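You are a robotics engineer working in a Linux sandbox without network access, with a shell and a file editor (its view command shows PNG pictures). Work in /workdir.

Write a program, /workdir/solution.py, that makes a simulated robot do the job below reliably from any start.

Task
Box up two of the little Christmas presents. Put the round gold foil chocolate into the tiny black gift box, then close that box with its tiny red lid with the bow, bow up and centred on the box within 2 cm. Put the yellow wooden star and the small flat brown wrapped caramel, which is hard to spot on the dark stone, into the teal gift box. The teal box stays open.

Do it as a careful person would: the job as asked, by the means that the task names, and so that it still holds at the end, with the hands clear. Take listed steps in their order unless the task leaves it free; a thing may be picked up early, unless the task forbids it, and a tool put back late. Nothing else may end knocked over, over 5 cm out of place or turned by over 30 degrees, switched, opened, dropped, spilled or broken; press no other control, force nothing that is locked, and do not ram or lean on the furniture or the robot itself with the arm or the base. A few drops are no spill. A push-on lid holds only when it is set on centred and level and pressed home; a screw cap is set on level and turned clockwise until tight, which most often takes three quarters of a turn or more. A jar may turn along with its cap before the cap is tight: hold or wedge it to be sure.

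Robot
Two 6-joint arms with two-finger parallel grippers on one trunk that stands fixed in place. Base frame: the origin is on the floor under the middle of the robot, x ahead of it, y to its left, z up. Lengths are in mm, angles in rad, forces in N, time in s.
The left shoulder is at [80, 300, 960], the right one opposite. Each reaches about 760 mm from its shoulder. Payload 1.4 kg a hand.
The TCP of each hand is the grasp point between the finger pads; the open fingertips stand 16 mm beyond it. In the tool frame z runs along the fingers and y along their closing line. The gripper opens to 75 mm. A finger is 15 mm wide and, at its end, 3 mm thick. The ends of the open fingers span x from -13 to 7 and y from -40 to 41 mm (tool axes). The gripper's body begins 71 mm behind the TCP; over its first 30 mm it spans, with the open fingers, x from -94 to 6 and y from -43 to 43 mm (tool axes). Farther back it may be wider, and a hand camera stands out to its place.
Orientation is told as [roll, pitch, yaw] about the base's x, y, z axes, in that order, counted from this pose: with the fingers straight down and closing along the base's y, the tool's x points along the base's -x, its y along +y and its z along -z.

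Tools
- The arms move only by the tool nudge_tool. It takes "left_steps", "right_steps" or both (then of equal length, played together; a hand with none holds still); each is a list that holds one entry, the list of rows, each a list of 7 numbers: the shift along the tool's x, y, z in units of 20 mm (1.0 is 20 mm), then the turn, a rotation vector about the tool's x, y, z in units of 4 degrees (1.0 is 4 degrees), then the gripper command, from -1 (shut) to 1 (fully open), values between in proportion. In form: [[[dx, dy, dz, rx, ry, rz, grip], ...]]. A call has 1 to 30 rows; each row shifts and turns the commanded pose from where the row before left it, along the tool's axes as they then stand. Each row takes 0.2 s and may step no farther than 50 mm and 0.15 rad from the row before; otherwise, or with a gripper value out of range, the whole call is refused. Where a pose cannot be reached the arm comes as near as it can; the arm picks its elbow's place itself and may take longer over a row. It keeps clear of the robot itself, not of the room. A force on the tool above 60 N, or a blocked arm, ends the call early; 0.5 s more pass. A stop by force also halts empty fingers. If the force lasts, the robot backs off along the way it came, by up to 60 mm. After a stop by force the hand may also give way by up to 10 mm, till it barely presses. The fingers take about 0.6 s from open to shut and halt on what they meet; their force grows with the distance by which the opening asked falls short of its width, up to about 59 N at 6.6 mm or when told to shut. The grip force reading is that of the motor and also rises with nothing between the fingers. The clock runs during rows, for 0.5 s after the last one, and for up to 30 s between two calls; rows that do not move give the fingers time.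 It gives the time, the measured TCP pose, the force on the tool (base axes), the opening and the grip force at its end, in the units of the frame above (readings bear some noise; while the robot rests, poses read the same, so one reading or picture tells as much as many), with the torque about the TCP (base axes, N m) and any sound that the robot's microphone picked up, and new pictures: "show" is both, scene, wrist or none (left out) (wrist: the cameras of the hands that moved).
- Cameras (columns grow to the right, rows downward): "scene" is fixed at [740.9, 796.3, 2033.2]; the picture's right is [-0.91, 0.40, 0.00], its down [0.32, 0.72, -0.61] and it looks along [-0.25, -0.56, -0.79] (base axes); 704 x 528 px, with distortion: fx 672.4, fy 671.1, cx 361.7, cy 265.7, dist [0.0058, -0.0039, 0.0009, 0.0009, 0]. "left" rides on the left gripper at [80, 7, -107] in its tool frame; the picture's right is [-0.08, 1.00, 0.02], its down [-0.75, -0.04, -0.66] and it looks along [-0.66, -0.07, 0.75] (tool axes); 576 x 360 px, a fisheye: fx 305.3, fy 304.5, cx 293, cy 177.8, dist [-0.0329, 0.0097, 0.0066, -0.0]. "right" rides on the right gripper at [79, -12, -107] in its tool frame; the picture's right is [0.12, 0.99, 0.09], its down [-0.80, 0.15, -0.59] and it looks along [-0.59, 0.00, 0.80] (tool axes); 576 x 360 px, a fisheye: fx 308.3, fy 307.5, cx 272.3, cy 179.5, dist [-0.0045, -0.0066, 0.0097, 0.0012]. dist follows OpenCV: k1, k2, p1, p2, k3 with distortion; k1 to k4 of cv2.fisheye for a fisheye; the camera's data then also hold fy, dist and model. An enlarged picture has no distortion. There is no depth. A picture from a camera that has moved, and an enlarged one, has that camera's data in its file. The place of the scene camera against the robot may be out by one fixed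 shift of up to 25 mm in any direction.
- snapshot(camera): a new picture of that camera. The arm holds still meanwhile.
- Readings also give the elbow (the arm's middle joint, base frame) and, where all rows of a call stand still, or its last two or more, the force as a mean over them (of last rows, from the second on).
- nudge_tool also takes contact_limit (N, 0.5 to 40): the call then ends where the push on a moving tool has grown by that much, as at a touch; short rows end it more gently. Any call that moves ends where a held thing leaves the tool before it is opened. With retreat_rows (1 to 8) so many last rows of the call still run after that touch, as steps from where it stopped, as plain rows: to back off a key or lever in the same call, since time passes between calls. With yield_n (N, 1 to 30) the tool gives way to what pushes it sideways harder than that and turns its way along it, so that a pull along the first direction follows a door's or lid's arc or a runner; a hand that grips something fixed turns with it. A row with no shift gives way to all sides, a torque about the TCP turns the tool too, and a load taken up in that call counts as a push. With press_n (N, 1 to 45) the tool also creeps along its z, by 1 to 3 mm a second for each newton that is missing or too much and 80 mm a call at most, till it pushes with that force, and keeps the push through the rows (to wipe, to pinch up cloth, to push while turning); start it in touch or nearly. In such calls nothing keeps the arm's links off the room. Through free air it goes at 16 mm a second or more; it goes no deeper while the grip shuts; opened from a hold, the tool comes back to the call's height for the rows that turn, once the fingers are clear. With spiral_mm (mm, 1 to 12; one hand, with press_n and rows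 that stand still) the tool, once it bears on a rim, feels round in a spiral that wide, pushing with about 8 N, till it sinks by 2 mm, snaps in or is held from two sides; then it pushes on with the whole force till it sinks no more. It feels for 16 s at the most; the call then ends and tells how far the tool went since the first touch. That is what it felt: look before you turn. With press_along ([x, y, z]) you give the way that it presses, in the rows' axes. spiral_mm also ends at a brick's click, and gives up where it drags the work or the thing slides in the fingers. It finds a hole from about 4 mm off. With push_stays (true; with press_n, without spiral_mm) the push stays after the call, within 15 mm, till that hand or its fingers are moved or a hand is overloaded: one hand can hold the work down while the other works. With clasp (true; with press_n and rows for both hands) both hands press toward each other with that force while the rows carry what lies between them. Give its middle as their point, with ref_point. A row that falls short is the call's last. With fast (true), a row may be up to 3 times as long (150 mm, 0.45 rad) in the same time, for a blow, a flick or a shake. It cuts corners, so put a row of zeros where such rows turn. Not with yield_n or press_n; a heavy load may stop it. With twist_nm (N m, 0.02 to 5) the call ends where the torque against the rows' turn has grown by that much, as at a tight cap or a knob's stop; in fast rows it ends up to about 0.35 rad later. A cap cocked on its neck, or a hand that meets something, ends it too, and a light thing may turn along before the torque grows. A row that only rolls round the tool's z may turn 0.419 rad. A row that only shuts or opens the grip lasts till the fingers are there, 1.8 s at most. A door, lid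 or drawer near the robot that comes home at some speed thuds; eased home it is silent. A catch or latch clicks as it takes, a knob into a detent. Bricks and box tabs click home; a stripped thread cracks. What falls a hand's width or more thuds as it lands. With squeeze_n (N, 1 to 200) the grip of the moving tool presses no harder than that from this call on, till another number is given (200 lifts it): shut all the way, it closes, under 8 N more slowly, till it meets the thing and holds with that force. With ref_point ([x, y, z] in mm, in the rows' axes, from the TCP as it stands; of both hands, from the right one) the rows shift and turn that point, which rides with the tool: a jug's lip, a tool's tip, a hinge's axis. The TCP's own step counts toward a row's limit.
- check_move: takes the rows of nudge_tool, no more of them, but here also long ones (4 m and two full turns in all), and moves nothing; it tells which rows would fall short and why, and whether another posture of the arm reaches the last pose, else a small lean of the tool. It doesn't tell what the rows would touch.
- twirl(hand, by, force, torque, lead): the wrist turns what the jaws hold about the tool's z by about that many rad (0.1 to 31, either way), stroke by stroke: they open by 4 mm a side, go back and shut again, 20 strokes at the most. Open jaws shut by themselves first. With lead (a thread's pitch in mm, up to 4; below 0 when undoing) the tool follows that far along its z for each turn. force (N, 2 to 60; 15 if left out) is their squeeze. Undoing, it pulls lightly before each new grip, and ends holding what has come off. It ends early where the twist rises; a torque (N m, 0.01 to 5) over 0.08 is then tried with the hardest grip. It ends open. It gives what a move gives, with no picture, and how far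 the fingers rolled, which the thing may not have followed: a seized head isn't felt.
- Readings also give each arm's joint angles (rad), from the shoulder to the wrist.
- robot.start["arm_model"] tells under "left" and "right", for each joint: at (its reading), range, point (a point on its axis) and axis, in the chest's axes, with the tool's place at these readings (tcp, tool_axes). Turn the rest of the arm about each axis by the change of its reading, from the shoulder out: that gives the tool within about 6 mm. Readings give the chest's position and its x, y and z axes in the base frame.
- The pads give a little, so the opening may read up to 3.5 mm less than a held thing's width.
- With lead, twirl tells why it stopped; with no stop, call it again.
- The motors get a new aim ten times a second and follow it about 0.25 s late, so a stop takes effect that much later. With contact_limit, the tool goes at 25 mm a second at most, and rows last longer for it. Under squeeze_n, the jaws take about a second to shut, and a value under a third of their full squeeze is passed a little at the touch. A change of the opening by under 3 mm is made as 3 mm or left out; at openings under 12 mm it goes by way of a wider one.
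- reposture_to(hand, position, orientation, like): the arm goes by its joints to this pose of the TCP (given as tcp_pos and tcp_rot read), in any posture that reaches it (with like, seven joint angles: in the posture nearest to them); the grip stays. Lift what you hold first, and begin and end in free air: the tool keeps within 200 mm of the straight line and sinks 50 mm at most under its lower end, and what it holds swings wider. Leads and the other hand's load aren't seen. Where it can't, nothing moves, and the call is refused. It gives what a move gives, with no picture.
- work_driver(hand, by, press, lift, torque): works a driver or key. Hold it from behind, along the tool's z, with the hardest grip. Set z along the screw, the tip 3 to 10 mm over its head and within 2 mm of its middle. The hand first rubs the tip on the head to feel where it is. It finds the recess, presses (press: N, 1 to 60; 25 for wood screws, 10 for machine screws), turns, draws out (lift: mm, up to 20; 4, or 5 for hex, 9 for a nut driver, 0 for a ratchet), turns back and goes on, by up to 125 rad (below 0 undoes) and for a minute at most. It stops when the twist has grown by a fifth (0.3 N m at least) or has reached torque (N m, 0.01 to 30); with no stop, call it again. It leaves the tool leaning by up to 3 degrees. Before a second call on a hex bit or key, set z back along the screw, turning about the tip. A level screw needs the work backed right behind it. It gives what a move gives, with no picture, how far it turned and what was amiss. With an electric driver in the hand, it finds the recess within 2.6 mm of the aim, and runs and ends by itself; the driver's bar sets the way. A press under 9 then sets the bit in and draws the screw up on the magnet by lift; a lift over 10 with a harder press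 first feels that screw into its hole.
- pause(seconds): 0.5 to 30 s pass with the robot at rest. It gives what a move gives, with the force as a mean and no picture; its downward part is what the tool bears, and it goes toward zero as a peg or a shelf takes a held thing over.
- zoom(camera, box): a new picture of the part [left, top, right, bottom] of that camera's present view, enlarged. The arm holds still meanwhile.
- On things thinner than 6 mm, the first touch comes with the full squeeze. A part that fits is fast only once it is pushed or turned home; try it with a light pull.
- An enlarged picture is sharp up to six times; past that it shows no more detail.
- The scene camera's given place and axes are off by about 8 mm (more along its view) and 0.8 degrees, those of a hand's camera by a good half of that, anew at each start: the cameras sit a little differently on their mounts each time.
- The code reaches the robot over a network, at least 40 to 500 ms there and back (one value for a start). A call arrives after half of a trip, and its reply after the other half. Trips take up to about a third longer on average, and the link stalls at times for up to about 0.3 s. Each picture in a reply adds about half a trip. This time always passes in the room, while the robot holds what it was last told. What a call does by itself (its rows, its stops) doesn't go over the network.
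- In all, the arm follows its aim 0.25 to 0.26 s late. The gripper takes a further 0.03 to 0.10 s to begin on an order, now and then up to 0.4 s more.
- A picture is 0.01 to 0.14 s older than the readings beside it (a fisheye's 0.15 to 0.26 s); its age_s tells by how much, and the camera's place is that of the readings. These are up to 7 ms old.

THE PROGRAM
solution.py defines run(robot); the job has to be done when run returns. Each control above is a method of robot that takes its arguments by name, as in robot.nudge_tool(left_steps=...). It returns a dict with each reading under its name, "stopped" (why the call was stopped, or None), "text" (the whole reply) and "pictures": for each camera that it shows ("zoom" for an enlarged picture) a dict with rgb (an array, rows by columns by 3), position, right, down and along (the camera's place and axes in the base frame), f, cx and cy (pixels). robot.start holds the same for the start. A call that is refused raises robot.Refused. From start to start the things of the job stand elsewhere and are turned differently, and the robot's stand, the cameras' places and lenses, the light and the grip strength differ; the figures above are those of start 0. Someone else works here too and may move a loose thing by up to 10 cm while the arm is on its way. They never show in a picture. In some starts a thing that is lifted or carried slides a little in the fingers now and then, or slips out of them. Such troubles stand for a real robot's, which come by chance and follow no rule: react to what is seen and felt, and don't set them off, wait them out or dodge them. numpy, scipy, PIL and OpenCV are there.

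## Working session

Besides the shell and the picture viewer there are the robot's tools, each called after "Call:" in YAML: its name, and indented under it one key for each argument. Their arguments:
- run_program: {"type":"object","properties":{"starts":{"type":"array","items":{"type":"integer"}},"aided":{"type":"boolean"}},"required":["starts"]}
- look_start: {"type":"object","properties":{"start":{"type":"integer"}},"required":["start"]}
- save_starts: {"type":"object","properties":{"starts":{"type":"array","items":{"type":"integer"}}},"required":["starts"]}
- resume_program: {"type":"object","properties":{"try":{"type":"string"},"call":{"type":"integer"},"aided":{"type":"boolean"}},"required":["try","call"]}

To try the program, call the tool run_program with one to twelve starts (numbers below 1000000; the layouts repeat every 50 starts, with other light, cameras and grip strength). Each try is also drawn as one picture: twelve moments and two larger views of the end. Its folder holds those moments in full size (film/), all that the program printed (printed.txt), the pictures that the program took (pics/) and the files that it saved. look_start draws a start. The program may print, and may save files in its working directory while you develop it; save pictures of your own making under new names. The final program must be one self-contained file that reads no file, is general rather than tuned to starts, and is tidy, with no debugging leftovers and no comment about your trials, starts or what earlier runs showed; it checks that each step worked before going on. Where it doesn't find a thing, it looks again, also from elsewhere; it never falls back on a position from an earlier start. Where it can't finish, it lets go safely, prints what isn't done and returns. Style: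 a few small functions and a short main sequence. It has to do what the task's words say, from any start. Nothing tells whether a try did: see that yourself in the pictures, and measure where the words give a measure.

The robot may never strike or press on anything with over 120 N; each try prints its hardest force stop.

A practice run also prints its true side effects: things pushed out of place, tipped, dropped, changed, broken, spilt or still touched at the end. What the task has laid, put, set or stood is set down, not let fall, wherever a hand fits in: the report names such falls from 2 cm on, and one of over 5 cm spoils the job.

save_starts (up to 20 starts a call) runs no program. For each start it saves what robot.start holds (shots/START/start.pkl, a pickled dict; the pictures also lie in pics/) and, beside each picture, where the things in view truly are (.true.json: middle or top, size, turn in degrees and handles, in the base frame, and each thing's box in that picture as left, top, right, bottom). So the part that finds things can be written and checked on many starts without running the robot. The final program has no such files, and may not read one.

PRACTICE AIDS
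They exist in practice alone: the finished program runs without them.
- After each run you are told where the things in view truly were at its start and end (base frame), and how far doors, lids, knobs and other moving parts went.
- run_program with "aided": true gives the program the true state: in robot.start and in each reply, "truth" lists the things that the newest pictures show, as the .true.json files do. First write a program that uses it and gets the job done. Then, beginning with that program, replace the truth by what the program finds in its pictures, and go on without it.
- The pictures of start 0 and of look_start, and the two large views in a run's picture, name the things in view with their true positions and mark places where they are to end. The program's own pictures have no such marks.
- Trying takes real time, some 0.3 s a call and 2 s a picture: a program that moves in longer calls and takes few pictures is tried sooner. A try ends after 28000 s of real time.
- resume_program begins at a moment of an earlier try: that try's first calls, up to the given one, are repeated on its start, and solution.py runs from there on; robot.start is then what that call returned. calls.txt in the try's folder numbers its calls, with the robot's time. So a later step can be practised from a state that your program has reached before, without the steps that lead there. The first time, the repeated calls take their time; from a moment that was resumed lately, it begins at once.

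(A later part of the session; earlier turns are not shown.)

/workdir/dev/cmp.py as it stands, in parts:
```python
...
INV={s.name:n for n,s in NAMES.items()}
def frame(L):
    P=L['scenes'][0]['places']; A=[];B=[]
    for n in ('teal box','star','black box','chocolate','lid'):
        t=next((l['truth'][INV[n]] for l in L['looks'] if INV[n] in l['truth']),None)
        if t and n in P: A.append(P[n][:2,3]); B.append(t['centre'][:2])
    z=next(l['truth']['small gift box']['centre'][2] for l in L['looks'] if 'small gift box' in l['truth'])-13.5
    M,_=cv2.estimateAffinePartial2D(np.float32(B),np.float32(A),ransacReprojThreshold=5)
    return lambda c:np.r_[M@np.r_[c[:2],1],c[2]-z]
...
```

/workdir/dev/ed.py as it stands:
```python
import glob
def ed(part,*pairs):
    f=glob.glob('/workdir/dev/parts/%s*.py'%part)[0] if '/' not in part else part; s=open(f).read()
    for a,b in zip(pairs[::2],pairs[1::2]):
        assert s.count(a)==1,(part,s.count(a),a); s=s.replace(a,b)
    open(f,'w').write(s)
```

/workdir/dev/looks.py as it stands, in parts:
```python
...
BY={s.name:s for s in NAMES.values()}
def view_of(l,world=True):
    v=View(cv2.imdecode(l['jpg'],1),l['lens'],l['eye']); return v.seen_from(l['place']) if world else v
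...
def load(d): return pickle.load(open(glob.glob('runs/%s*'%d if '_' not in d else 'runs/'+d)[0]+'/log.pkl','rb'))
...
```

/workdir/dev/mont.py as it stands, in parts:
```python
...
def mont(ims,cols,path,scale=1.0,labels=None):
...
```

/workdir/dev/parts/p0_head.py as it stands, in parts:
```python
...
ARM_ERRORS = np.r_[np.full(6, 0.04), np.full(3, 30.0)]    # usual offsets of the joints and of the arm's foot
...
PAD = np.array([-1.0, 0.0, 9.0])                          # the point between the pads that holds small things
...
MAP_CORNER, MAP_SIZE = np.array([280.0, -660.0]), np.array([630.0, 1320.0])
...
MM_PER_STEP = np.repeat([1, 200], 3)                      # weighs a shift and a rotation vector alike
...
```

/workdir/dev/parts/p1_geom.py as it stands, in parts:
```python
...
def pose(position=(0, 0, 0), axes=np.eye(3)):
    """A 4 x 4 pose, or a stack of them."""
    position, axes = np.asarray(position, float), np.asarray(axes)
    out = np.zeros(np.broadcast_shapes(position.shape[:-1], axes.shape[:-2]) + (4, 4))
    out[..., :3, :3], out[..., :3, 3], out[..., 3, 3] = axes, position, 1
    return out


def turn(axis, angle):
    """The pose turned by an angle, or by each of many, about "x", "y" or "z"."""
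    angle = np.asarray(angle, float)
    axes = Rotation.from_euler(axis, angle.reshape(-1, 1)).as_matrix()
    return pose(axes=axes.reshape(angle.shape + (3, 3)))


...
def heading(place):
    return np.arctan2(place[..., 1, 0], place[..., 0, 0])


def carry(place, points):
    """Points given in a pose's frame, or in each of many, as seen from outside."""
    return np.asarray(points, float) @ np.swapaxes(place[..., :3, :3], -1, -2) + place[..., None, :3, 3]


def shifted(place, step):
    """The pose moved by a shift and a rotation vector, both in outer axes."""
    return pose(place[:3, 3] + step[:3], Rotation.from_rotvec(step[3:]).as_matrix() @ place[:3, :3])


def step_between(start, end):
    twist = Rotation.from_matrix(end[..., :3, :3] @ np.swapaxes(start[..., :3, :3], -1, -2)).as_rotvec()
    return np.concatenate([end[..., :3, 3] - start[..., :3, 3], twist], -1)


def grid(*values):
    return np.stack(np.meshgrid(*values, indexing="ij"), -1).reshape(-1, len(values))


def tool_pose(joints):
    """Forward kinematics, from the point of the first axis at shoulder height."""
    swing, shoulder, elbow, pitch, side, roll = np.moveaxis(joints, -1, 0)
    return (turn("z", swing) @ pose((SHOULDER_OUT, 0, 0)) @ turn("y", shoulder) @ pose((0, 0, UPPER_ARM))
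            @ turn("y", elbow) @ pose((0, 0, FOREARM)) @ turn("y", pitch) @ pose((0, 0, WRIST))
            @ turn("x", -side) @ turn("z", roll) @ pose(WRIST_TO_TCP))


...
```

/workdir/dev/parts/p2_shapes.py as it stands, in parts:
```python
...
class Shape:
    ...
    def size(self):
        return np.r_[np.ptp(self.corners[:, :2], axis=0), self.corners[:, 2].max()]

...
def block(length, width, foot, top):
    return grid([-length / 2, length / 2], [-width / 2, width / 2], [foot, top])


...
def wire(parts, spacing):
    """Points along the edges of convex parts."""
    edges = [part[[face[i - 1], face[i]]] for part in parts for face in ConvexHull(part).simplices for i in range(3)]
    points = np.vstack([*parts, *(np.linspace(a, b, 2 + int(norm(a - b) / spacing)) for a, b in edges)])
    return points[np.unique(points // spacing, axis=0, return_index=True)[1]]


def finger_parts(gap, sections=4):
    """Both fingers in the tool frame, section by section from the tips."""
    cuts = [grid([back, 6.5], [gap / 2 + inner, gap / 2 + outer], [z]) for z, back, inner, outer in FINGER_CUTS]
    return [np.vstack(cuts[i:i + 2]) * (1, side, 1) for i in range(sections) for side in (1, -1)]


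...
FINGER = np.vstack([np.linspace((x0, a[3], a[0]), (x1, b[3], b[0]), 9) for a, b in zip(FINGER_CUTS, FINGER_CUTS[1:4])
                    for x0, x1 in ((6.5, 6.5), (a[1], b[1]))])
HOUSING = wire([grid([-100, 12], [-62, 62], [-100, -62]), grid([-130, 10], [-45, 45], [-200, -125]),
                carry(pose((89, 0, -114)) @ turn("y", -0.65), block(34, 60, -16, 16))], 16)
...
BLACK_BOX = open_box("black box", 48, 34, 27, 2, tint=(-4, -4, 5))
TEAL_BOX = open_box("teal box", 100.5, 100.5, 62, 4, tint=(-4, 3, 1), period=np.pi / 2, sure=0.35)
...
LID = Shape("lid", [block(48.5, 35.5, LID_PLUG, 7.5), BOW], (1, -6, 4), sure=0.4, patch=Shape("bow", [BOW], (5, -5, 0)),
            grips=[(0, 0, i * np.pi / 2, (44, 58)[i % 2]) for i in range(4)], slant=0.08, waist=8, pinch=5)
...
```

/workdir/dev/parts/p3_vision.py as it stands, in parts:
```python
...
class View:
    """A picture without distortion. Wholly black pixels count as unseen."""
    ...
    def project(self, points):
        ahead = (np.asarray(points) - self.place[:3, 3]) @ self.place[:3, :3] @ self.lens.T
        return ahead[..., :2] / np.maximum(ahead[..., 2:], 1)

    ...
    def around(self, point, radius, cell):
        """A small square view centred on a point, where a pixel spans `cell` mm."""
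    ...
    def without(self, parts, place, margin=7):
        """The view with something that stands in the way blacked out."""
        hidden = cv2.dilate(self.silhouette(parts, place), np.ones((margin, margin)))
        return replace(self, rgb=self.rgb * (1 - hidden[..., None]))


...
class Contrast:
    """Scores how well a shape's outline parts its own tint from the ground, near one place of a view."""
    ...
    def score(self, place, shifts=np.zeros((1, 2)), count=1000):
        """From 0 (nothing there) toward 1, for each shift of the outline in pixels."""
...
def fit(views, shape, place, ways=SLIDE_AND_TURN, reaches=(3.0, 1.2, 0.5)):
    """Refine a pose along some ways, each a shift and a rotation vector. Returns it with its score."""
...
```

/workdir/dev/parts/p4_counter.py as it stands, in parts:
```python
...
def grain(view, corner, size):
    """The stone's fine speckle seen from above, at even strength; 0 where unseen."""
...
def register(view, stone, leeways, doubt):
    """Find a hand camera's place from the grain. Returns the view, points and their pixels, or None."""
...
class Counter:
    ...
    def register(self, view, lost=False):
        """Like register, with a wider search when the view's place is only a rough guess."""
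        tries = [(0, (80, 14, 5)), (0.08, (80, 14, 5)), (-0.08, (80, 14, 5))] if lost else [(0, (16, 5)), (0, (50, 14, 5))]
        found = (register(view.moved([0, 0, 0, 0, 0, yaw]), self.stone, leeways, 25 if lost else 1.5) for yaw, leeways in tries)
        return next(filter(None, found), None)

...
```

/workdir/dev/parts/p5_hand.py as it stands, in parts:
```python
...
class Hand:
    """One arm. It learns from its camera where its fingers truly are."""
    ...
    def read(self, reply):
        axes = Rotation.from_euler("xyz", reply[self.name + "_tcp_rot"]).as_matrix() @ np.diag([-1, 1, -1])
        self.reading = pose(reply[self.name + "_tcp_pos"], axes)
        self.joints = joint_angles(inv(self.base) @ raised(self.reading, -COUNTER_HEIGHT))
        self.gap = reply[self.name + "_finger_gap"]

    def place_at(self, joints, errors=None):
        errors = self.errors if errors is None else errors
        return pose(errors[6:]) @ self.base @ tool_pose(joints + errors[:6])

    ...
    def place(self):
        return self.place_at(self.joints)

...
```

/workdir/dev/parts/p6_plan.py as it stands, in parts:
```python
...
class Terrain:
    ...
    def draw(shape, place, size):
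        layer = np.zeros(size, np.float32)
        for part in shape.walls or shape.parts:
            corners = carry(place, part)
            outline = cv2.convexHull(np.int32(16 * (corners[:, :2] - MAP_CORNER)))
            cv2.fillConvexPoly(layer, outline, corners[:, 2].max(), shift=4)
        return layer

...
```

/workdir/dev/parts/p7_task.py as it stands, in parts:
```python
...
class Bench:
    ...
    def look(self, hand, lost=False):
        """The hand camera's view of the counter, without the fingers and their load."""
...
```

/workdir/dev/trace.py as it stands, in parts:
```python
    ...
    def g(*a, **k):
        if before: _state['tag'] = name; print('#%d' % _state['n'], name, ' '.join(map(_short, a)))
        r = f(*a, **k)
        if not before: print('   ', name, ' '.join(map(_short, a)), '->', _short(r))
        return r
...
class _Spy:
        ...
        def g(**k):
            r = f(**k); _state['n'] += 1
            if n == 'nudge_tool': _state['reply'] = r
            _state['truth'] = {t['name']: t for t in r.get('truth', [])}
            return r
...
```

View /workdir/view/a.png

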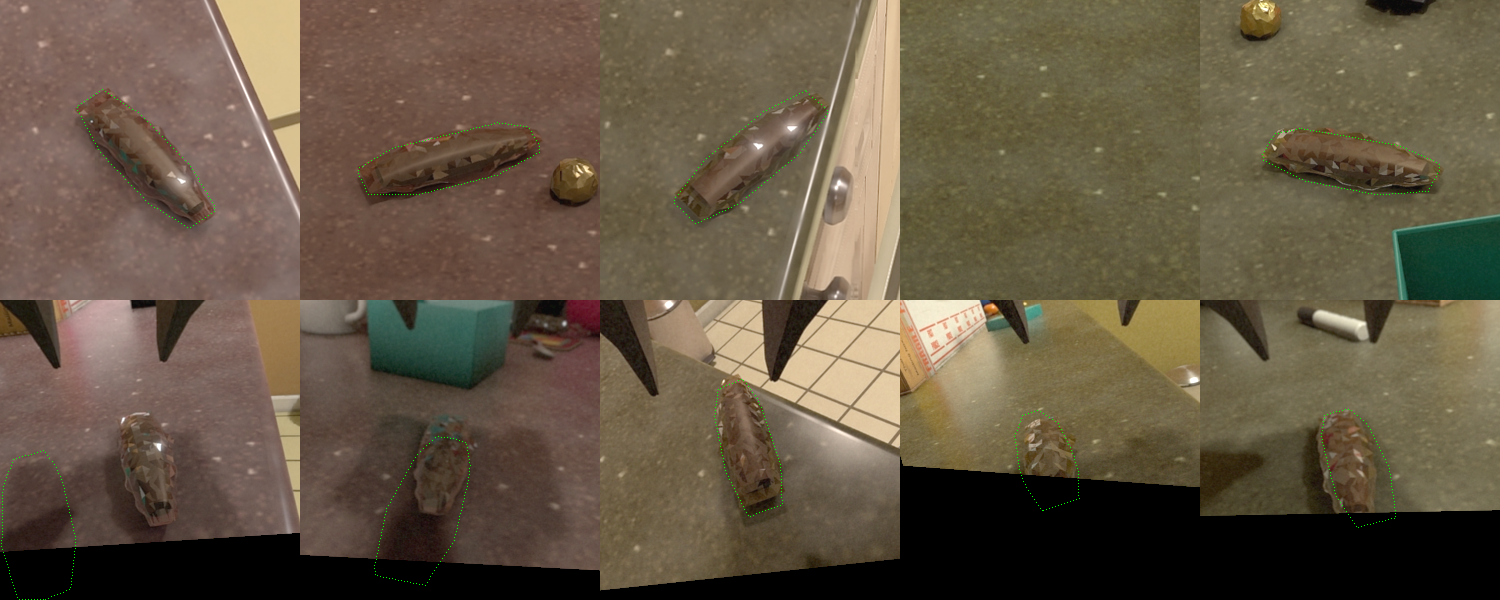

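```bash
cd /workdir; cat > /tmp/e.py <<'E'
import sys; sys.path.insert(0,'dev')
from ed import ed
ed('p2','''HOUSING = wire([grid([-100, 12], [-62, 62], [-100, -62]), grid([-130, 10], [-45, 45], [-200, -125]),
                carry(pose((89, 0, -114)) @ turn("y", -0.65), block(34, 60, -16, 16))], 16)
HAND = np.vstack([FINGER, FINGER * (1, -1, 1), HOUSING])
HAND_SPREAD = np.outer(np.repeat([1, -1, 0], [len(FINGER), len(FINGER), len(HOUSING)]), (0, 1, 0))
''','''HOUSING = [grid([-100, 12], [-62, 62], [-100, -62]), grid([-130, 10], [-45, 45], [-200, -125]),
           carry(pose((89, 0, -114)) @ turn("y", -0.65), block(34, 60, -16, 16))]
HAND = np.vstack([FINGER, FINGER * (1, -1, 1), wire(HOUSING, 16)])
HAND_SPREAD = np.outer(np.repeat([1, -1, 0], [len(FINGER), len(FINGER), len(HAND) - 2 * len(FINGER)]), (0, 1, 0))
''','''        return wire(self.parts, 6)
''','''        return wire(self.parts, 6)

    def squashed(self, axis, width):
        """The shape pressed together to a width along an axis."""
        def press(shape):
            return shape and replace(shape, parts=[part @ matrix for part in shape.parts], patch=press(shape.patch))
        matrix = np.eye(3) - max(1 - width / np.ptp(self.corners @ axis), 0) * np.outer(axis, axis)
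        return press(self)
''')
E
python3 /tmp/e.py; cat > dev/inhand.py <<'E'
import sys; sys.path.insert(0,'dev')
from cmp import *
ims=[]; n=sys.argv[1]
def cv(c): return View(cv2.imdecode(c['jpg'],1),c['lens'],c['place'])
for r in sys.argv[2:]:
    L=load(r); F=frame(L); K=L['looks']
    for i,l in enumerate(K[:-1]):
        if l['load']==n and l['tag']=='release' and K[i+1]['tag']!='release' and l['gap']>5:
            sh=BY[n]; sh=sh.squashed(l['hold'][1,:3],l['gap']) if sh is LID else sh
            w=view_of(l).without(finger_parts(l['gap']),l['place'],11); s=cv(l['close']).without(finger_parts(l['gap'])+HOUSING,l['place'],9)
            p0=l['place']@l['hold']; ways=np.vstack([np.eye(6)[[0,1,2,5]]])
            t0=time.time(); p,sc=fit([s,w],sh,p0,ways); dt=time.time()-t0
            t=l['truth'][INV[n]]; mid=lambda p:carry(p,[[0,0,sh.size[2]/2]])[0]; T=F(t['centre']); dy=lambda p,sh,t:(t['yaw']+{'star':90,'caramel':75}.get(sh.name,0)-np.degrees(heading(p))+np.degrees(sh.period)/2)%np.degrees(sh.period)-np.degrees(sh.period)/2
            o=[r[9:],i,'was',T-mid(p0),'%.0f'%dy(p0,sh,t),'now',T-mid(p),'%.0f'%dy(p,sh,t),'sc',*['%.2f'%Contrast(v,sh,p,0,1.5).score(p) for v in (s,w)]]
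            B=l['places']['black box']
            if norm(B[:2,3]-p[:2,3])<20:
                vs=[v.without(sh.parts,p,9) for v in (s,w)]; b,sc=fit(vs,BLACK_BOX,B); tb=l['truth']['small gift box']; o+=['box',F(tb['centre'])[:2]-b[:2,3],'%.0f'%dy(b,BLACK_BOX,tb),'%.2f'%sc]
            print(*o)
            for v in (s,w):
                u=v.around(mid(p),sh.radius+22,(2*sh.radius+44)/200); im=gam(u.rgb*1.3); draw(im,u,sh.parts,p,(0,255,0)); ims.append(im if v is s else im[::-1,::-1])
mont(ims[::2][:8]+ims[1::2][:8],min(8,len(ims)//2),'view/a.png')
E
R="019_start0 019_start11 019_start19 019_start23"; for n in chocolate star caramel lid; do echo $n; python3 dev/inhand.py $n $R; done
```

```text
chocolate
0 20 was [ 0.6 -0.5  0.4] 3 now [-0.8 -1.7  2.3] -1 sc 0.53 0.58 box [-0.6 -1.5] 1 0.68
11 17 was [ 1.7 -2.2  1.9] 1 now [-0.6 -0.8  1.6] -1 sc 0.00 0.53 box [-1.  -0.7] 0 0.71
19 17 was [-0.  -4.8  0.4] -2 now [-5.4  3.3  2.3] -0 sc 0.36 0.62 box [-1.2 -2.7] -1 0.71
23 19 was [1.1 0.2 1.1] 2 now [-4.   3.3 -0.5] -3 sc -0.02 0.43 box [0.1 1.5] -4 0.79
star
0 58 was [ 3.3 -1.3 -0.3] -0 now [ 4.2 -0.4  0.5] 0 sc 0.70 0.69
0 78 was [-5.8 -3.4  6.3] -3 now [-9.1 -5.   7.7] -3 sc -0.01 0.89
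11 52 was [-4.5  1.3  1. ] -0 now [-1.2  1.9  0.8] 0 sc 0.01 0.35
19 54 was [ 4.6  2.9 -0.1] -2 now [ 2.8  2.2 -0.1] -0 sc 0.71 0.75
19 67 was [-0.7 -0.1 -0.7] 3 now [-2.1  0.9 -0.4] 1 sc 0.03 0.72
23 56 was [-3.5  2.  -0.2] 1 now [-2.2  1.7  0.4] -0 sc 0.74 0.63
23 69 was [-4.3 -5.4  2.4] -1 now [-5.3 -5.9  1.9] -1 sc 0.18 0.86
caramel
19 79 was [34.1  5.5  0.7] 6 now [32.2  3.3  0.3] 3 sc 0.17 -0.10
23 81 was [ -0.8 -32.3   0.9] 8 now [ -4.  -42.1   8.3] 22 sc 0.16 0.09
23 94 was [-10.1   0.6   3. ] 1 now [ -4.6 -10.3   0. ] 18 sc 0.26 0.53
lid
0 32 was [-1.4  0.2  1.1] -2 now [-0.1 -0.6  0.5] -2 sc 0.00 0.28
0 45 was [ 2.  -1.9  0.2] 7 now [ 0.6 -1.2  0.1] 3 sc 0.22 0.42 box [ 0.2 -1.4] 1 0.69
11 31 was [ 1.2 -0.6  0.9] -2 now [  1.6 -10.8   2.5] -1 sc 0.00 0.66 box [-1.  -1.3] 0 0.60
19 29 was [-0.1 -0.3 -0.1] -0 now [-0.1 -1.7 -1. ] -3 sc 0.18 0.43
19 42 was [-0.4 -1.4  0.3] 4 now [-1.7 -1.   0.3] 4 sc 0.33 0.23 box [-2.8 -0.5] 2 0.72
23 31 was [ 1.   0.7 -0.7] -2 now [ 0.6 -0.3 -0.4] -1 sc 0.57 0.66
23 44 was [-0.7 -3.8  0.9] 1 now [-0.   0.2  0.8] -4 sc 0.33 0.32 box [ 1.1 -0.6] -3 0.76/workdir/dev/inhand.py:14: DeprecationWarning: Conversion of an array with ndim > 0 to a scalar is deprecated, and will error in future. Ensure you extract a single element from your array before performing this operation. (Deprecated NumPy 1.25.)
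  o=[r[9:],i,'was',T-mid(p0),'%.0f'%dy(p0,sh,t),'now',T-mid(p),'%.0f'%dy(p,sh,t),'sc',*['%.2f'%Contrast(v,sh,p,0,1.5).score(p) for v in (s,w)]]
/workdir/dev/inhand.py:14: DeprecationWarning: Conversion of an array with ndim > 0 to a scalar is deprecated, and will error in future. Ensure you extract a single element from your array before performing this operation. (Deprecated NumPy 1.25.)
  o=[r[9:],i,'was',T-mid(p0),'%.0f'%dy(p0,sh,t),'now',T-mid(p),'%.0f'%dy(p,sh,t),'sc',*['%.2f'%Contrast(v,sh,p,0,1.5).score(p) for v in (s,w)]]
/workdir/dev/inhand.py:14: DeprecationWarning: Conversion of an array with ndim > 0 to a scalar is deprecated, and will error in future. Ensure you extract a single element from your array before performing this operation. (Deprecated NumPy 1.25.)
  o=[r[9:],i,'was',T-mid(p0),'%.0f'%dy(p0,sh,t),'now',T-mid(p),'%.0f'%dy(p,sh,t),'sc',*['%.2f'%Contrast(v,sh,p,0,1.5).score(p) for v in (s,w)]]
/workdir/dev/inhand.py:14: DeprecationWarning: Conversion of an array with ndim > 0 to a scalar is deprecated, and will error in future. Ensure you extract a single element from your array before performing this operation. (Deprecated NumPy 1.25.)
  o=[r[9:],i,'was',T-mid(p0),'%.0f'%dy(p0,sh,t),'now',T-mid(p),'%.0f'%dy(p,sh,t),'sc',*['%.2f'%Contrast(v,sh,p,0,1.5).score(p) for v in (s,w)]]
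```

View /workdir/view/a.png

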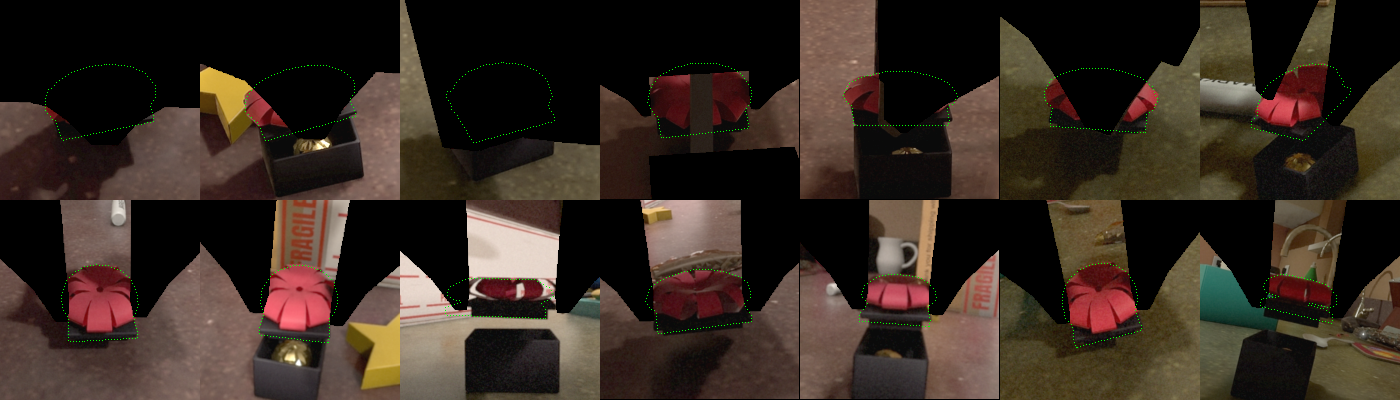

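```bash
cd /workdir && cat > solution.py <<'E'
import numpy as np
from scipy.spatial.transform import Rotation
np.set_printoptions(suppress=True,precision=1)
def run(robot):
    S={'o':39,'r':robot.start}
    def mv(d,n=2,rot=0,show='wrist'):
        for _ in range(3):
            R=Rotation.from_euler('xyz',S['r']['right_tcp_rot']).as_matrix()@np.diag([-1,1,-1])
            rows=[[*(R.T@d/20/n),*(R.T@[0,0,rot/4/n]),2*S['o']/75-1]]*n+[[0]*6+[2*S['o']/75-1]]
            S['r']=r=robot.nudge_tool(right_steps=[np.array(rows).tolist()],show=show)
            if not r['stopped']: break
            d=np.zeros(3); rot=0
        T={t['name']:t for t in r['truth']}; l,b=T['lid with a bow'],T.get('small gift box',S.get('b')); S['b']=b
        a=np.radians(b['yaw']+180); S['u']=U=np.array([[np.cos(a),np.sin(a),0],[-np.sin(a),np.cos(a),0],[0,0,1]])
        S['e']=U@(np.array(l['centre'])-b['centre']); S['y']=(l['yaw']-b['yaw']+90)%180-90
        return '%s y%d t%d'%(S['e'],S['y'],l['tilt'])
    S['r']=robot.pause(seconds=0.5); mv(np.zeros(3))
    for off,z in (((0,0),24.5),((0,0),20.5),((-2,0),24.5),((2,0),24.5),((0,2),24.5),((-4,0),24.5),((-3,0),20),((0,3),20)):
        for zz in (30,29,28,z+1,z,z):
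            e=np.r_[off,zz]-S['e']
            if np.abs(e).max()>0.7: s=mv(S['u'].T@e*0.9,rot=-S['y']*0.8 if zz>27 else 0)
        S['o']=59; s2=mv(np.zeros(3)); S['o']=39; s3=mv(np.zeros(3)); s4=mv(np.array([0,0,12.]))
        print(off,z,'held',s,'| free',s2,'| regrip',s3,'| up',s4)
E
```

```text
(no output)
```

Call:
resume_program:
  try: "018_start3"
  call: 89
  aided: true

```text
start 3: the program ran to its end; ended at 219 s after 75 calls; force stops 0; side effects: ring box lid is still touched; picture: runs/020_start3/film.png
truly, at the start (base frame, mm): foil chocolate middle [530.0, -177.0, 919.0], turned -47.0 degrees; small gift box middle [498.0, -419.0, 924.0], turned 139.0 degrees; lid with a bow middle [442.0, -177.0, 920.0], turned 48.0 degrees; wooden star middle [445.0, 259.0, 919.0], turned 51.0 degrees; gift box middle [487.0, 126.0, 942.0], turned 76.0 degrees; wrapped caramel middle [516.0, -48.0, 920.0], turned 66.0 degrees; front packing tape middle [619.0, -409.0, 996.0], turned -95.0 degrees; marker pen middle [695.0, -217.0, 919.0], turned -105.0 degrees; top kitchen chest drawer middle [657.0, -114.0, 779.0], slid to 0.0 (shut 0.0, open 585.0); mug middle [681.0, 182.0, 960.0], turned -154.0 degrees; marker cap middle [744.0, -232.0, 919.0], turned -105.0 degrees
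truly, at the end (base frame, mm): foil chocolate middle [499.0, -416.0, 923.0], turned -20.0 degrees; small gift box middle [501.0, -415.0, 924.0], turned 139.0 degrees; lid with a bow middle [500.0, -413.0, 957.0], turned -42.0 degrees; wooden star middle [445.0, 259.0, 919.0], turned 51.0 degrees; gift box middle [487.0, 126.0, 942.0], turned 76.0 degrees; wrapped caramel middle [516.0, -48.0, 920.0], turned 66.0 degrees; front packing tape middle [619.0, -409.0, 996.0], turned -95.0 degrees; marker pen middle [695.0, -217.0, 919.0], turned -105.0 degrees; brown parcel end middle [771.0, -395.0, 996.0], turned -95.0 degrees; box lid middle [475.0, -707.0, 932.0], turned -67.0 degrees; top packing tape middle [769.0, -422.0, 1081.0], turned -95.0 degrees; marker cap middle [744.0, -232.0, 919.0], turned -105.0 degrees; top kitchen chest drawer middle [657.0, -114.0, 779.0], slid to 0.0 (shut 0.0, open 585.0); big parcel middle [742.0, -721.0, 995.0], turned -95.0 degrees
truly, parts that move: top kitchen chest drawer slides from 0 (shut) to 585 (open) mm: 0 at the start, 0 to 0 on the way, 0 at the end; second kitchen chest drawer slides from 0 (shut) to 585 (open) mm: 0 at the start, 0 to 0 on the way, 0 at the end
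(0, 0) 24.5 held [ 0.  0. 25.] y0 t1 | free [ 0.  0. 23.] y0 t0 | regrip [ 0.8  0.6 23. ] y0 t0 | up [ 0.  0. 36.] y0 t0
(0, 0) 20.5 held [ 0.  0. 21.] y0 t7 | free [ 0.  0. 21.] y0 t7 | regrip [ 0.  0. 21.] y0 t7 | up [ 0.  0. 29.] y0 t7
(-2, 0) 24.5 held [-1.9  2.3 23. ] y0 t0 | free [-1.9  2.3 23. ] y0 t0 | regrip [-2.1  0.9 23. ] y0 t0 | up [-2.1  0.9 36. ] y0 t0
(2, 0) 24.5 held [ 2.1 -0.9 24. ] y0 t0 | free [ 0.6 -0.8 21. ] y0 t7 | regrip [ 1.4 -0.1 21. ] y0 t7 | up [ 1.4 -0.1 33. ] y-1 t7
(0, 2) 24.5 held [ 0.2  2.8 23. ] y0 t0 | free [ 0.2  2.8 23. ] y0 t0 | regrip [-0.6  2.2 23. ] y1 t0 | up [-0.6  2.2 37. ] y1 t0
(-4, 0) 24.5 held [-3.5  1.  23. ] y0 t1 | free [-2.2 -0.6 21. ] y0 t7 | regrip [-2.2 -0.6 21. ] y0 t7 | up [-2.2 -0.6 32. ] y0 t7
(-3, 0) 20 held [-2.8  0.2 21. ] y0 t7 | free [-2.2 -0.6 21. ] y0 t7 | regrip [-2.1  0.9 21. ] y0 t7 | up [-2.1  0.9 33. ] y0 t7
(0, 3) 20 held [-0.6  2.2 23. ] y-1 t3 | free [-1.2  2.9 23. ] y-1 t0 | regrip [-0.6  2.2 24. ] y-1 t1 | up [-2.1  0.9 33. ] y-1 t1
```

```bash
cd /workdir; cat > dev/moves.py <<'E'
import sys; sys.path.insert(0,'dev')
from cmp import *
# events from truth: things that move while not held, jumps of the load in the hand
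for r in sys.argv[1:]:
    L=load(r); F=frame(L); last={}; e0=None; print('==',r); K=L['looks']
    for i,l in enumerate(K):
        for n,sh in NAMES.items():
            t=l['truth'].get(n)
            if not t: continue
            c=F(t['centre'])
            if l['load']==sh.name:
                e=carry(inv(l['place']),[c])[0]
                if K[i-1]['load']!=sh.name: d=e-carry(l['hold'],[[0,0,sh.size[2]/2]])[0]; norm(d)>3 and print(i,'grip',sh.name,d,'gap %.0f tilt %d'%(l['gap'],t['tilt']))
                elif norm(e-e0)>2.5 and norm(e0)<50: print(i,l['tag'],'SLIDE',sh.name,e-e0,'gap %.0f tilt %d'%(l['gap'],t['tilt']))
                e0=e; last.pop(n,None)
            else:
                if n in last and norm(c-last[n][1])>3.5: print(last[n][0],'..',i,l['tag'],'MOVED',sh.name,c-last[n][1],'tilt',t['tilt'])
                last[n]=(i,c)
E
python3 dev/moves.py 018_start3 019_start11 019_start23 019_start0 019_start19;  sed -n '/star teal/,/caramel teal/p' runs/019_start11/printed.txt | cut -c1-110
```

```text
== 018_start3
52 grip caramel [-3.6 -1.6  1.8] gap 28 tilt 3
54 release SLIDE caramel [-1.5 -5.3 -6.1] gap 28 tilt 11
56 release SLIDE caramel [ 0.7  2.4 -3.4] gap 28 tilt 12
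57 touch_down SLIDE caramel [ 1.1  3.5 -0.2] gap 28 tilt 4
== 019_start11
2 .. 3  MOVED teal box [16.9 57.   0. ] tilt 0
13 grip chocolate [-3.   0.9  1.1] gap 22 tilt 1
42 seat SLIDE star [ 1.1 -0.4 -2.2] gap 43 tilt 11
45 .. 46 release MOVED teal box [-7.9  3.   0. ] tilt 0
48 .. 49 release MOVED teal box [-3.9  1.   0. ] tilt 0
61 grip caramel [11.5  5.  -4.1] gap 26 tilt 4
== 019_start23
15 seat SLIDE chocolate [-0.7 -1.2  3.3] gap 22 tilt 20
16 release SLIDE chocolate [ 0.2  1.6 -3. ] gap 22 tilt 18
34 .. 35 pick MOVED caramel [-34.5 -37.7   0. ] tilt 0
40 grip lid [ 1.5 -0.6 -3.1] gap 39 tilt 3
53 grip star [ 2.2  2.4 -1.3] gap 44 tilt 4
66 seat SLIDE star [-1.7 -4.9 -3.7] gap 43 tilt 23
70 .. 71 touch_down MOVED teal box [-1.  4.  0.] tilt 0
78 grip caramel [ 22.7  -4.  -23.6] gap 17 tilt 3
90 grip caramel [ 4.  -0.2 -6.7] gap 29 tilt 3
91 seat SLIDE caramel [-0.  -4.6 -2.4] gap 29 tilt 8
95 touch_down SLIDE caramel [-0.6  4.6  2.1] gap 29 tilt 16
== 019_start0
46 touch_down SLIDE lid [-1.4 -0.4 -2.9] gap 39 tilt 1
56 release SLIDE star [-2.4  1.9  2.9] gap 43 tilt 4
57 release SLIDE star [-0.  -2.7  0.3] gap 43 tilt 3
67 grip star [-4.3  3.3 -0.2] gap 45 tilt 3
69 release SLIDE star [ 5.3 -0.8  4.2] gap 45 tilt 23
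70 release SLIDE star [-5.3 -0.8 -4.1] gap 45 tilt 22
71 release SLIDE star [ 2.9 -1.8 -0.1] gap 45 tilt 21
72 release SLIDE star [-0.8 -0.9 -5.9] gap 45 tilt 21
73 release SLIDE star [-2.   1.9  4.2] gap 45 tilt 21
74 release SLIDE star [2.9 1.7 5.5] gap 45 tilt 22
75 release SLIDE star [-1.4  0.6 -2.7] gap 45 tilt 21
78 release SLIDE star [  3.   -5.9 -10.1] gap 45 tilt 21
79 touch_down SLIDE star [-1.2  2.3  2.5] gap 45 tilt 14
87 grip caramel [  9.1 -61.3  31.2] gap 0 tilt 0
== 019_start19
17 .. 18 touch_down MOVED black box [ 1. -4.  0.] tilt 0
18 .. 19 touch_down MOVED black box [ 6.  -0.1  1. ] tilt 5
19 .. 20 touch_down MOVED chocolate [-2.  3. -1.] tilt 0
19 .. 20 touch_down MOVED black box [-3.  4. -1.] tilt 0
51 grip star [-1.4  2.1  2.6] gap 44 tilt 2
52 release SLIDE star [0.3 2.4 1. ] gap 44 tilt 4
63 grip star [-0.7  2.6 -2.1] gap 45 tilt 2
64 seat SLIDE star [ 3.2 -5.7  1.7] gap 45 tilt 38
65 release SLIDE star [-2.7  1.2  0.9] gap 45 tilt 35
76 grip caramel [-25.4  -1.4  21.9] gap 20 tilt 2
86 .. 87 touch_down MOVED caramel [ 6.  -2.1  0. ] tilt 0
88 grip caramel [-5.5 -8.2  5. ] gap 0 tilt 0
89 seat SLIDE caramel [ 128.4 -133.1  -23.2] gap 0 tilt 0
    plan_move (left right) . . star teal box . -> (left [-23.0 0.0 19.3 y180 t20] 44.00 None)
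#117 pick . left star [-23.0 0.0 19.3 y180 t20] 44.00
      look35 [496.6 334.2 78.4 y-116 t25] reg 62 [ 5.1 -3.7  2. ]
    search star (([501.1 360.1 0.0 y-10 t0] 0.79) ([501.1 359.9 0.0 y62 t0] 0.79))
      look36 [493.0 337.9 57.4 y-117 t24] reg 51 [ 0.8 -0.7 -0. ]
      look37 [491.9 338.2 47.1 y-117 t23] reg 45 [ 0.4 -1.3  0.1]
      look38 [492.3 338.2 41.3 y-117 t22] reg 36 [ 0.3 -0.4 -0.6]
      look39 [490.0 339.0 37.4 y-118 t22] reg 40 [ 0.3 -0.3  0.2]
#127 touch_down . left [490.3 339.8 19.3 y-118 t20]
      look40 [489.2 340.6 19.9 y-118 t20] reg 29 [ 0.7 -0.2  0.8]
    grip 0.0 -> gap 43.4 force 19.0 [489.6 341.1 19.9 y-118 t20]
      look41 [490.2 341.6 52.3 y-117 t23] reg 37 [-0.4  0.4 -1. ]
#134 seat . left teal box
    best_seat . left teal box -> [547.3 242.6 33.6 y146 t20]
      look42 [533.4 243.8 124.7 y144 t30] reg 39 [-5.5 -0.2 -0.9]
    search teal box (([581.8 287.9 0.0 y58 t0] 0.59) ([605.1 274.0 0.0 y59 t0] 0.45))
    best_seat . left teal box -> [562.8 299.3 33.6 y149 t20]
#137 release . left [562.8 299.3 33.6 y149 t20] 53.30 1.20 5.00
      look43 [553.9 287.2 103.0 y146 t28] reg 27 [-4.5 -8.6 -1.8]
      look44 [557.2 296.9 95.0 y146 t27] reg 32 [-2.9 -1.8 -1.3]
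      look45 [549.6 297.6 65.8 y148 t22] reg 44 [-1.7 -2.2 -0.3]
      look46 [542.9 297.2 49.8 y149 t19] reg 42 [-0.5 -1.5  0.5]
      look47 [546.6 297.8 54.1 y149 t20] reg 43 [1.4 0.8 0.1]
      look48 [541.2 298.5 45.2 y149 t18] reg 40 [-0.6 -0.8  0. ]
      look49 [539.1 298.6 34.2 y150 t17] reg 38 [ 0.4  0.6 -0.3]
      look50 [536.6 298.8 36.6 y150 t16] reg 39 [-0.3 -0.1  0.2]
      look51 [540.4 298.3 43.8 y149 t18] reg 41 [-0.7 -1.  -0.1]
      look52 [541.8 298.3 45.1 y149 t18] reg 37 [-0.3  0.4 -0.4]
#167 touch_down . left [562.8 299.3 33.6 y149 t20]
      look53 [545.0 298.4 23.8 y149 t17] reg 25 [0.  0.4 1.9]
    grip 48.4 -> gap 48.3 force 0.2 [545.2 298.3 24.3 y149 t17]
      look54 [545.2 298.3 23.9 y150 t17] reg 30 [-0.3  0.1 -0.8]
      look55 [543.7 299.0 81.6 y148 t23] reg 41 [ 0.4  0.8 -2. ]
    plan_move (left right) . . caramel teal box . -> (left [4.0 2.0 24.4 y-5 t24] 26.00 None)
```

```bash
cd /workdir && cat > /tmp/v.py <<'E'
import sys; sys.path.insert(0,'dev')
from cmp import *
ims=[]
for r,idx in (('019_start0',(69,72,78)),('019_start11',(42,43))):
    L=load(r); S=L['scenes'][0]; sv=View(cv2.imdecode(S['jpg'],1),S['lens'],S['place']); st=grain(sv,MAP_CORNER,MAP_SIZE)
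    for i in idx:
        l=L['looks'][i]; v=view_of(l).without(finger_parts(l['gap']),l['place'],11).without(BY[l['load']].parts,l['place']@l['hold'],21); im=gam(view_of(l).rgb)
        f=register(v,st,(16,5),1.5); g=register(v,st,(16,5),25)
        if f:
            res=f[0].project(f[1])-f[2]; print(r,i,len(res),'rms',res.std(0),step_between(v.place,f[0].place)*MM_PER_STEP,g and step_between(v.place,g[0].place)*MM_PER_STEP)
            for p,e in zip(f[2],res): cv2.circle(im,p.astype(int),3,(0,255,0)); cv2.line(im,p.astype(int),(p+10*e).astype(int),(0,0,255))
        draw(im,v,TEAL_BOX.parts,l['places']['teal box'],(255,0,255)); ims.append(cv2.resize(im[::-1,::-1],(320,320),interpolation=cv2.INTER_AREA))
mont(ims,5,'view/a.png')
E
python3 /tmp/v.py
```

```text
019_start0 69 23 rms [0.2 0.2] [ 0.   0.2  0.2 -0.1  0.1 -0.1] [ 0.2  0.8  0.4 -0.3  0.3 -0.5]
019_start0 72 23 rms [0.3 0.2] [-5.1 -2.4  3.9  0.5  1.3 -0.7] [-5.  -3.4  4.8  0.8  2.  -0.2]
019_start0 78 20 rms [0.7 0.2] [-5.7 -3.2  1.4  0.8 -0.5 -0.2] [-8.4 -7.   5.5  2.4  2.   0.5]
019_start11 42 38 rms [0.2 0.1] [-0.3 -0.6 -0.6  0.  -0.4  0.3] [-0.9 -1.  -1.4 -0.1 -1.   0.6]
019_start11 43 27 rms [0.3 0.2] [-0.3 -0.2 -0.2  0.  -0.3  0.1] [-0.5 -0.2 -0.5 -0.1 -0.5  0.2]
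```

View /workdir/view/a.png

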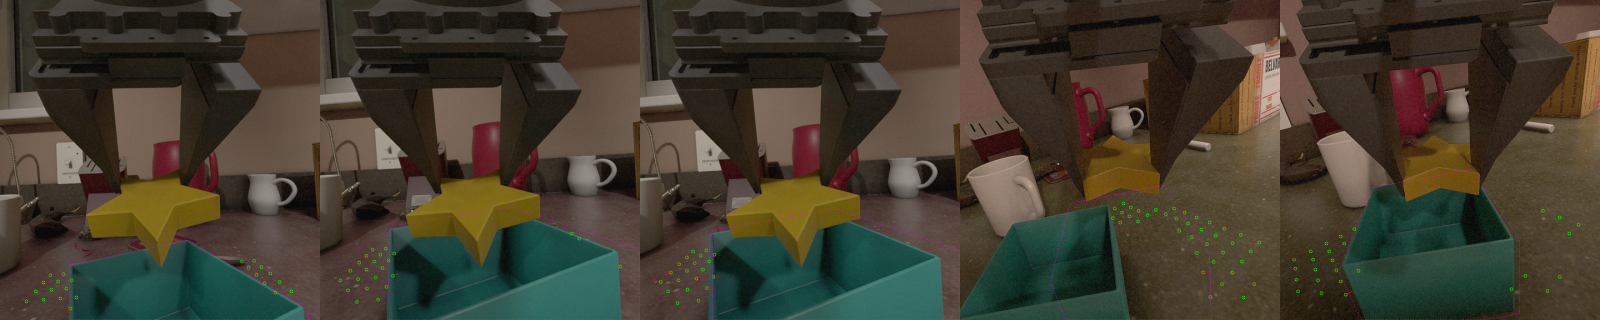

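```bash
cd /workdir && cat > /tmp/m.py <<'E'
import sys,re; sys.path.insert(0,'dev')
from cmp import *
R=type('R',(),{})(); R.start=pickle.load(open('shots/0/start.pkl','rb'))
D=[]
for r in '018_start3 019_start11 019_start23 019_start0 019_start19'.split():
    K=load(r)['looks']; good=[int(a) for a,b in re.findall(r'look(\d+) .* reg (\d+)',open(f'runs/{r}/printed.txt').read()) if int(b)>35]
    for n in ('left','right'): D.append((n,[(K[i]['joints'],K[i]['place']) for i in good if K[i]['hand']==n]))
def new(a,b,near):
  def learn(self,joints,place):
    self.fixes=[f for f in self.fixes if norm(f[0]-joints)>near]+[(joints,place)]
    angles,places=map(np.array,zip(*self.fixes)); doubt=a+b*norm(angles-joints,axis=1); doubt[-1]=0.15
    def misfit(e): return np.r_[(step_between(self.place_at(angles,e),places)*MM_PER_STEP/doubt[:,None]).ravel(),e/ARM_ERRORS]
    self.errors=least_squares(misfit,self.errors,x_scale=ARM_ERRORS).x
  return learn
for name,f in (('old',Hand.learn),('1.5,2',new(1.5,2,.12)),('2,0.5',new(2,.5,.12)),('2,2,.25',new(2,2,.25))):
    big=[];small=[]
    for n,seq in D:
        h=Hand(R,n)
        for i,(q,p) in enumerate(seq):
            if i: (big if norm(q-seq[i-1][0])>0.4 else small).append(norm(step_between(h.place_at(q),p)[:3]))
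            f(h,q,p)
        if name=='2,0.5': print(np.degrees(h.errors[:6]),h.errors[6:])
    print(name,len(big),np.percentile(big,[50,80,95]),np.percentile(small,[50,80,95]))
E
python3 /tmp/m.py
```

```text
old 39 [ 3.9  6.8 10.7] [0.7 1.2 1.9]
1.5,2 39 [ 3.9  7.2 11.4] [0.7 1.3 1.9]
[-0.2  1.4 -0.1  0.9  0.6  1.5] [-27.1  -3.2   8.1]
[-0.6  0.   1.1  1.6  0.9 -3.6] [-22.2  -3.7   5. ]
[-0.8 -2.7 -1.5  7.9 -1.6 -7.3] [  5.4  -3.5 -33.1]
[-0.4  0.4 -3.1 -0.9 -0.9  0.5] [-41.1   1.9 -12.7]
[ 0.1 -1.1  2.4  1.9  0.5 -2.4] [-2.6 -8.7 -6.9]
[-0.4 -0.8  0.5 -0.8  2.   0.9] [-18.9 -10.1  -8.6]
[-0.3  0.1 -0.1 -1.3 -0.  -1.9] [-7.9 14.6  6.1]
[-0.2 -0.2 -0.3 -2.2 -1.1  0.9] [-19.2  17.6   3.4]
[-1.1  0.7 -0.1  2.1  3.7 -2.2] [-14.4  -5.    2.7]
[ 0.  -0.5 -1.1 -2.1 -0.8 -1. ] [-39.5  -3.1  -5.9]
2,0.5 39 [ 3.8  7.2 11.4] [0.7 1.3 1.9]
2,2,.25 39 [ 4.   7.3 11.4] [0.6 1.3 1.9]
```

```bash
cd /workdir && cat >> /tmp/m.py <<'E'
print()
def run(name,sp):
    big=[]
    for n,seq in D:
        h=Hand(R,n); e=np.zeros(len(sp)); fx=[]
        def at(q,e,sg):
            r=norm(tool_pose(q)[...,:2,3],axis=-1)/500-1
            qq=q+e[:6]+np.multiply.outer(r,np.r_[0,e[15:17],0,0,0])+e[17:23]*sg+e[23:29]*(q-[0,.7,1,.8,0,0])
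            return pose(e[6:9])@h.base@tool_pose(qq)@shifted(pose(),e[9:15])
        for i,(q,p) in enumerate(seq):
            sg=np.clip(sg+(q-seq[i-1][0])/0.01,-1,1) if i else 0*q
            if i and norm(q-seq[i-1][0])>0.4: big.append(norm(step_between(at(q,e,sg),p)[:3]))
            fx=[f for f in fx if norm(f[0]-q)>.12]+[(q,p,sg)]; A,P,G=map(np.array,zip(*fx)); d=1+.5*norm(A-q,axis=1); d[-1]=.15
            e=least_squares(lambda e:np.r_[(step_between(at(A,e,G),P)*MM_PER_STEP/d[:,None]).ravel(),e/sp],e,x_scale=sp,max_nfev=4).x
    print(name,np.percentile(big,[50,80,95]))
z=1e-7
for name,tool,sag,bl,gain in (('none',z,z,z,z),('tool',1,z,z,z),('sag',z,.02,z,z),('backlash',z,z,.005,z),('gain',z,z,z,.02),('all',1,.02,.005,.02)):
    run(name,np.r_[ARM_ERRORS,tool*np.repeat([3,.03],3),[sag]*2,[bl]*6,[gain]*6])
E
python3 /tmp/m.py | tail -6
```

```text
none [ 3.8  7.  11.3]
tool [ 3.4  6.3 11.1]
sag [ 3.2  6.7 11.3]
backlash [ 4.4  7.5 11.1]
gain [ 3.4  6.4 11.1]
all [2.9 6.6 9.7]
```

```bash
cd /workdir && sed -i "s/for n in ('teal box','star','black box','chocolate','lid'):/for n in ('teal box','black box','chocolate','lid'):/" dev/cmp.py && cat > dev/inhand.py <<'E'
import sys; sys.path.insert(0,'dev')
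from cmp import *
np.set_printoptions(precision=0)
for r in sys.argv[1:]:
    L=load(r); K=L['looks']; o=''
    for i,l in enumerate(K):
        if l['load'] and l['gap']>5:
            sh=BY[l['load']]; sh=sh.squashed(l['hold'][1,:3],l['gap']) if sh is LID else sh
            w=view_of(l,False).without(finger_parts(l['gap']),pose(),11)
            ray=PAD-w.place[:3,3]; ways=np.c_[[[0,1,0],np.cross(ray/norm(ray),[0,1,0])],np.zeros((2,3))]
            p,sc=fit([w],sh,l['hold'],ways); s0=fit([w],sh,l['hold'],ways,())[1]; d=ways@step_between(l['hold'],p)
            if K[i-1]['load']!=l['load']: o+='\n%s %d %s:'%(r[9:],i,sh.name[:4]); k=0
            k+=1
            if k<6: o+=' (%.1f %.1f) %d>%d'%(*d,100*s0,100*sc)
    print(o,end='')
E
python3 dev/inhand.py 018_start3 019_start0 019_start11 019_start19 019_start23
```

```text
3 13 choc: (-1.1 -0.5) 50>52 (-0.8 -0.2) 57>59 (-0.5 0.2) 57>57 (-0.7 0.3) 55>59 (-0.8 0.1) 57>58
3 26 lid: (0.3 0.1) 69>69 (0.4 0.2) 64>65 (0.4 0.0) 52>52 (0.4 0.1) 58>58 (0.4 0.1) 59>58
3 39 star: (0.4 -0.5) 56>57 (0.4 -0.1) 58>58 (-0.3 -0.2) 58>59 (0.2 -0.5) 59>61 (-0.4 -1.0) 58>63
3 52 cara: (-0.6 6.3) 30>44 (0.9 2.8) 16>54 (-1.2 2.5) 21>45 (-0.7 2.1) 12>43 (0.1 4.6) 27>44
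0 13 choc: (-1.1 0.2) 51>50 (-0.5 -0.3) 53>52 (-0.9 -0.3) 52>54 (-0.8 -0.3) 52>52 (-0.9 -0.2) 51>52
0 29 lid: (1.3 -0.7) 53>55 (0.7 -0.3) 55>57 (0.8 -0.4) 51>52 (0.5 -0.3) 50>50 (0.5 -0.3) 49>51
0 41 lid: (0.9 0.7) 40>46 (-1.6 1.1) 56>63 (-1.5 1.0) 53>61 (-0.7 0.9) 53>51 (-1.3 0.8) 53>54
0 55 star: (-0.5 -0.8) 69>72 (0.6 -1.2) 66>70 (-2.0 -1.1) 61>69 (-0.8 -1.0) 64>69 (-1.2 -0.7) 64>67
0 67 star: (1.1 0.8) 79>85 (1.9 0.6) 74>85 (1.0 -3.0) 46>85 (0.9 1.1) 80>86 (-1.0 -1.6) 78>88
11 13 choc: (0.7 0.7) 48>49 (1.7 0.7) 58>55 (1.8 1.0) 53>52 (-1.9 1.1) 52>49 (-3.6 1.3) 52>50
11 27 lid: (2.8 0.1) 60>58 (4.6 -2.0) 40>65 (4.5 -1.7) 37>65 (4.6 -2.0) 38>64 (5.4 -1.7) 42>62
11 41 star: (-0.4 -0.1) 65>65 (-0.0 0.3) 64>65 (-0.5 0.3) 67>67 (-0.6 -0.0) 66>66 (-1.6 0.2) 30>31
11 61 cara: (1.7 5.1) 10>28 (2.5 -8.5) 49>44
19 13 choc: (-0.2 1.6) 46>52 (-1.0 1.4) 54>60 (-0.1 1.7) 53>55 (-0.1 1.5) 55>54 (-0.5 1.9) 52>52
19 26 lid: (0.0 0.2) 64>63 (0.7 0.5) 62>60 (1.1 0.6) 65>62 (1.2 0.5) 60>58 (0.6 -0.0) 51>51
19 38 lid: (-0.5 0.4) 62>60 (1.1 0.3) 58>55 (2.7 -0.9) 62>61 (2.7 -1.4) 54>60 (2.2 0.0) 48>50
19 51 star: (0.7 0.0) 58>59 (0.5 0.6) 74>77 (0.4 -0.1) 72>73 (1.1 0.0) 73>73 (1.4 4.9) 14>16
19 63 star: (-0.2 0.3) 69>70 (-2.4 -1.8) 45>68 (-1.0 0.3) 69>69 (0.2 0.5) 70>71 (-0.1 -0.1) 71>71
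19 76 cara: (2.3 8.7) -31>30 (8.6 5.5) -3>41 (0.7 5.5) -27>20 (-2.9 -16.0) -6>24 (-1.3 3.6) 32>35
23 14 choc: (-0.3 -0.1) 56>58 (-0.4 -0.4) 58>58 (5.7 -0.8) 43>39 (-1.2 2.7) 1>31 (-0.4 2.7) 7>24
23 28 lid: (0.9 -0.1) 75>76 (0.6 0.3) 69>71 (0.8 0.0) 72>73 (0.3 0.1) 70>70 (0.1 -0.0) 70>70
23 40 lid: (-0.1 -1.9) 26>57 (-1.1 0.1) 60>57 (-0.9 -0.2) 59>57 (-1.3 -0.2) 61>60 (-1.4 -0.1) 63>60
23 53 star: (-0.0 -0.4) 61>64 (-0.1 -0.4) 55>60 (-0.2 -0.6) 55>60 (-0.4 -0.8) 54>62 (0.1 -0.1) 56>56
23 65 star: (1.5 0.6) 71>74 (0.6 0.2) 82>84 (0.7 0.3) 82>83 (0.6 0.5) 82>84 (0.8 0.5) 82>85
23 78 cara: (1.5 4.9) 9>30 (1.8 1.1) 10>25 (1.0 1.2) 11>20 (8.0 -3.6) 8>4 (11.8 1.4) -10>30
23 90 cara: (1.3 0.1) 64>71 (-3.4 3.9) -9>7 (1.1 2.4) -14>11 (12.1 -0.6) 26>38 (14.4 -1.2) 13>43
```

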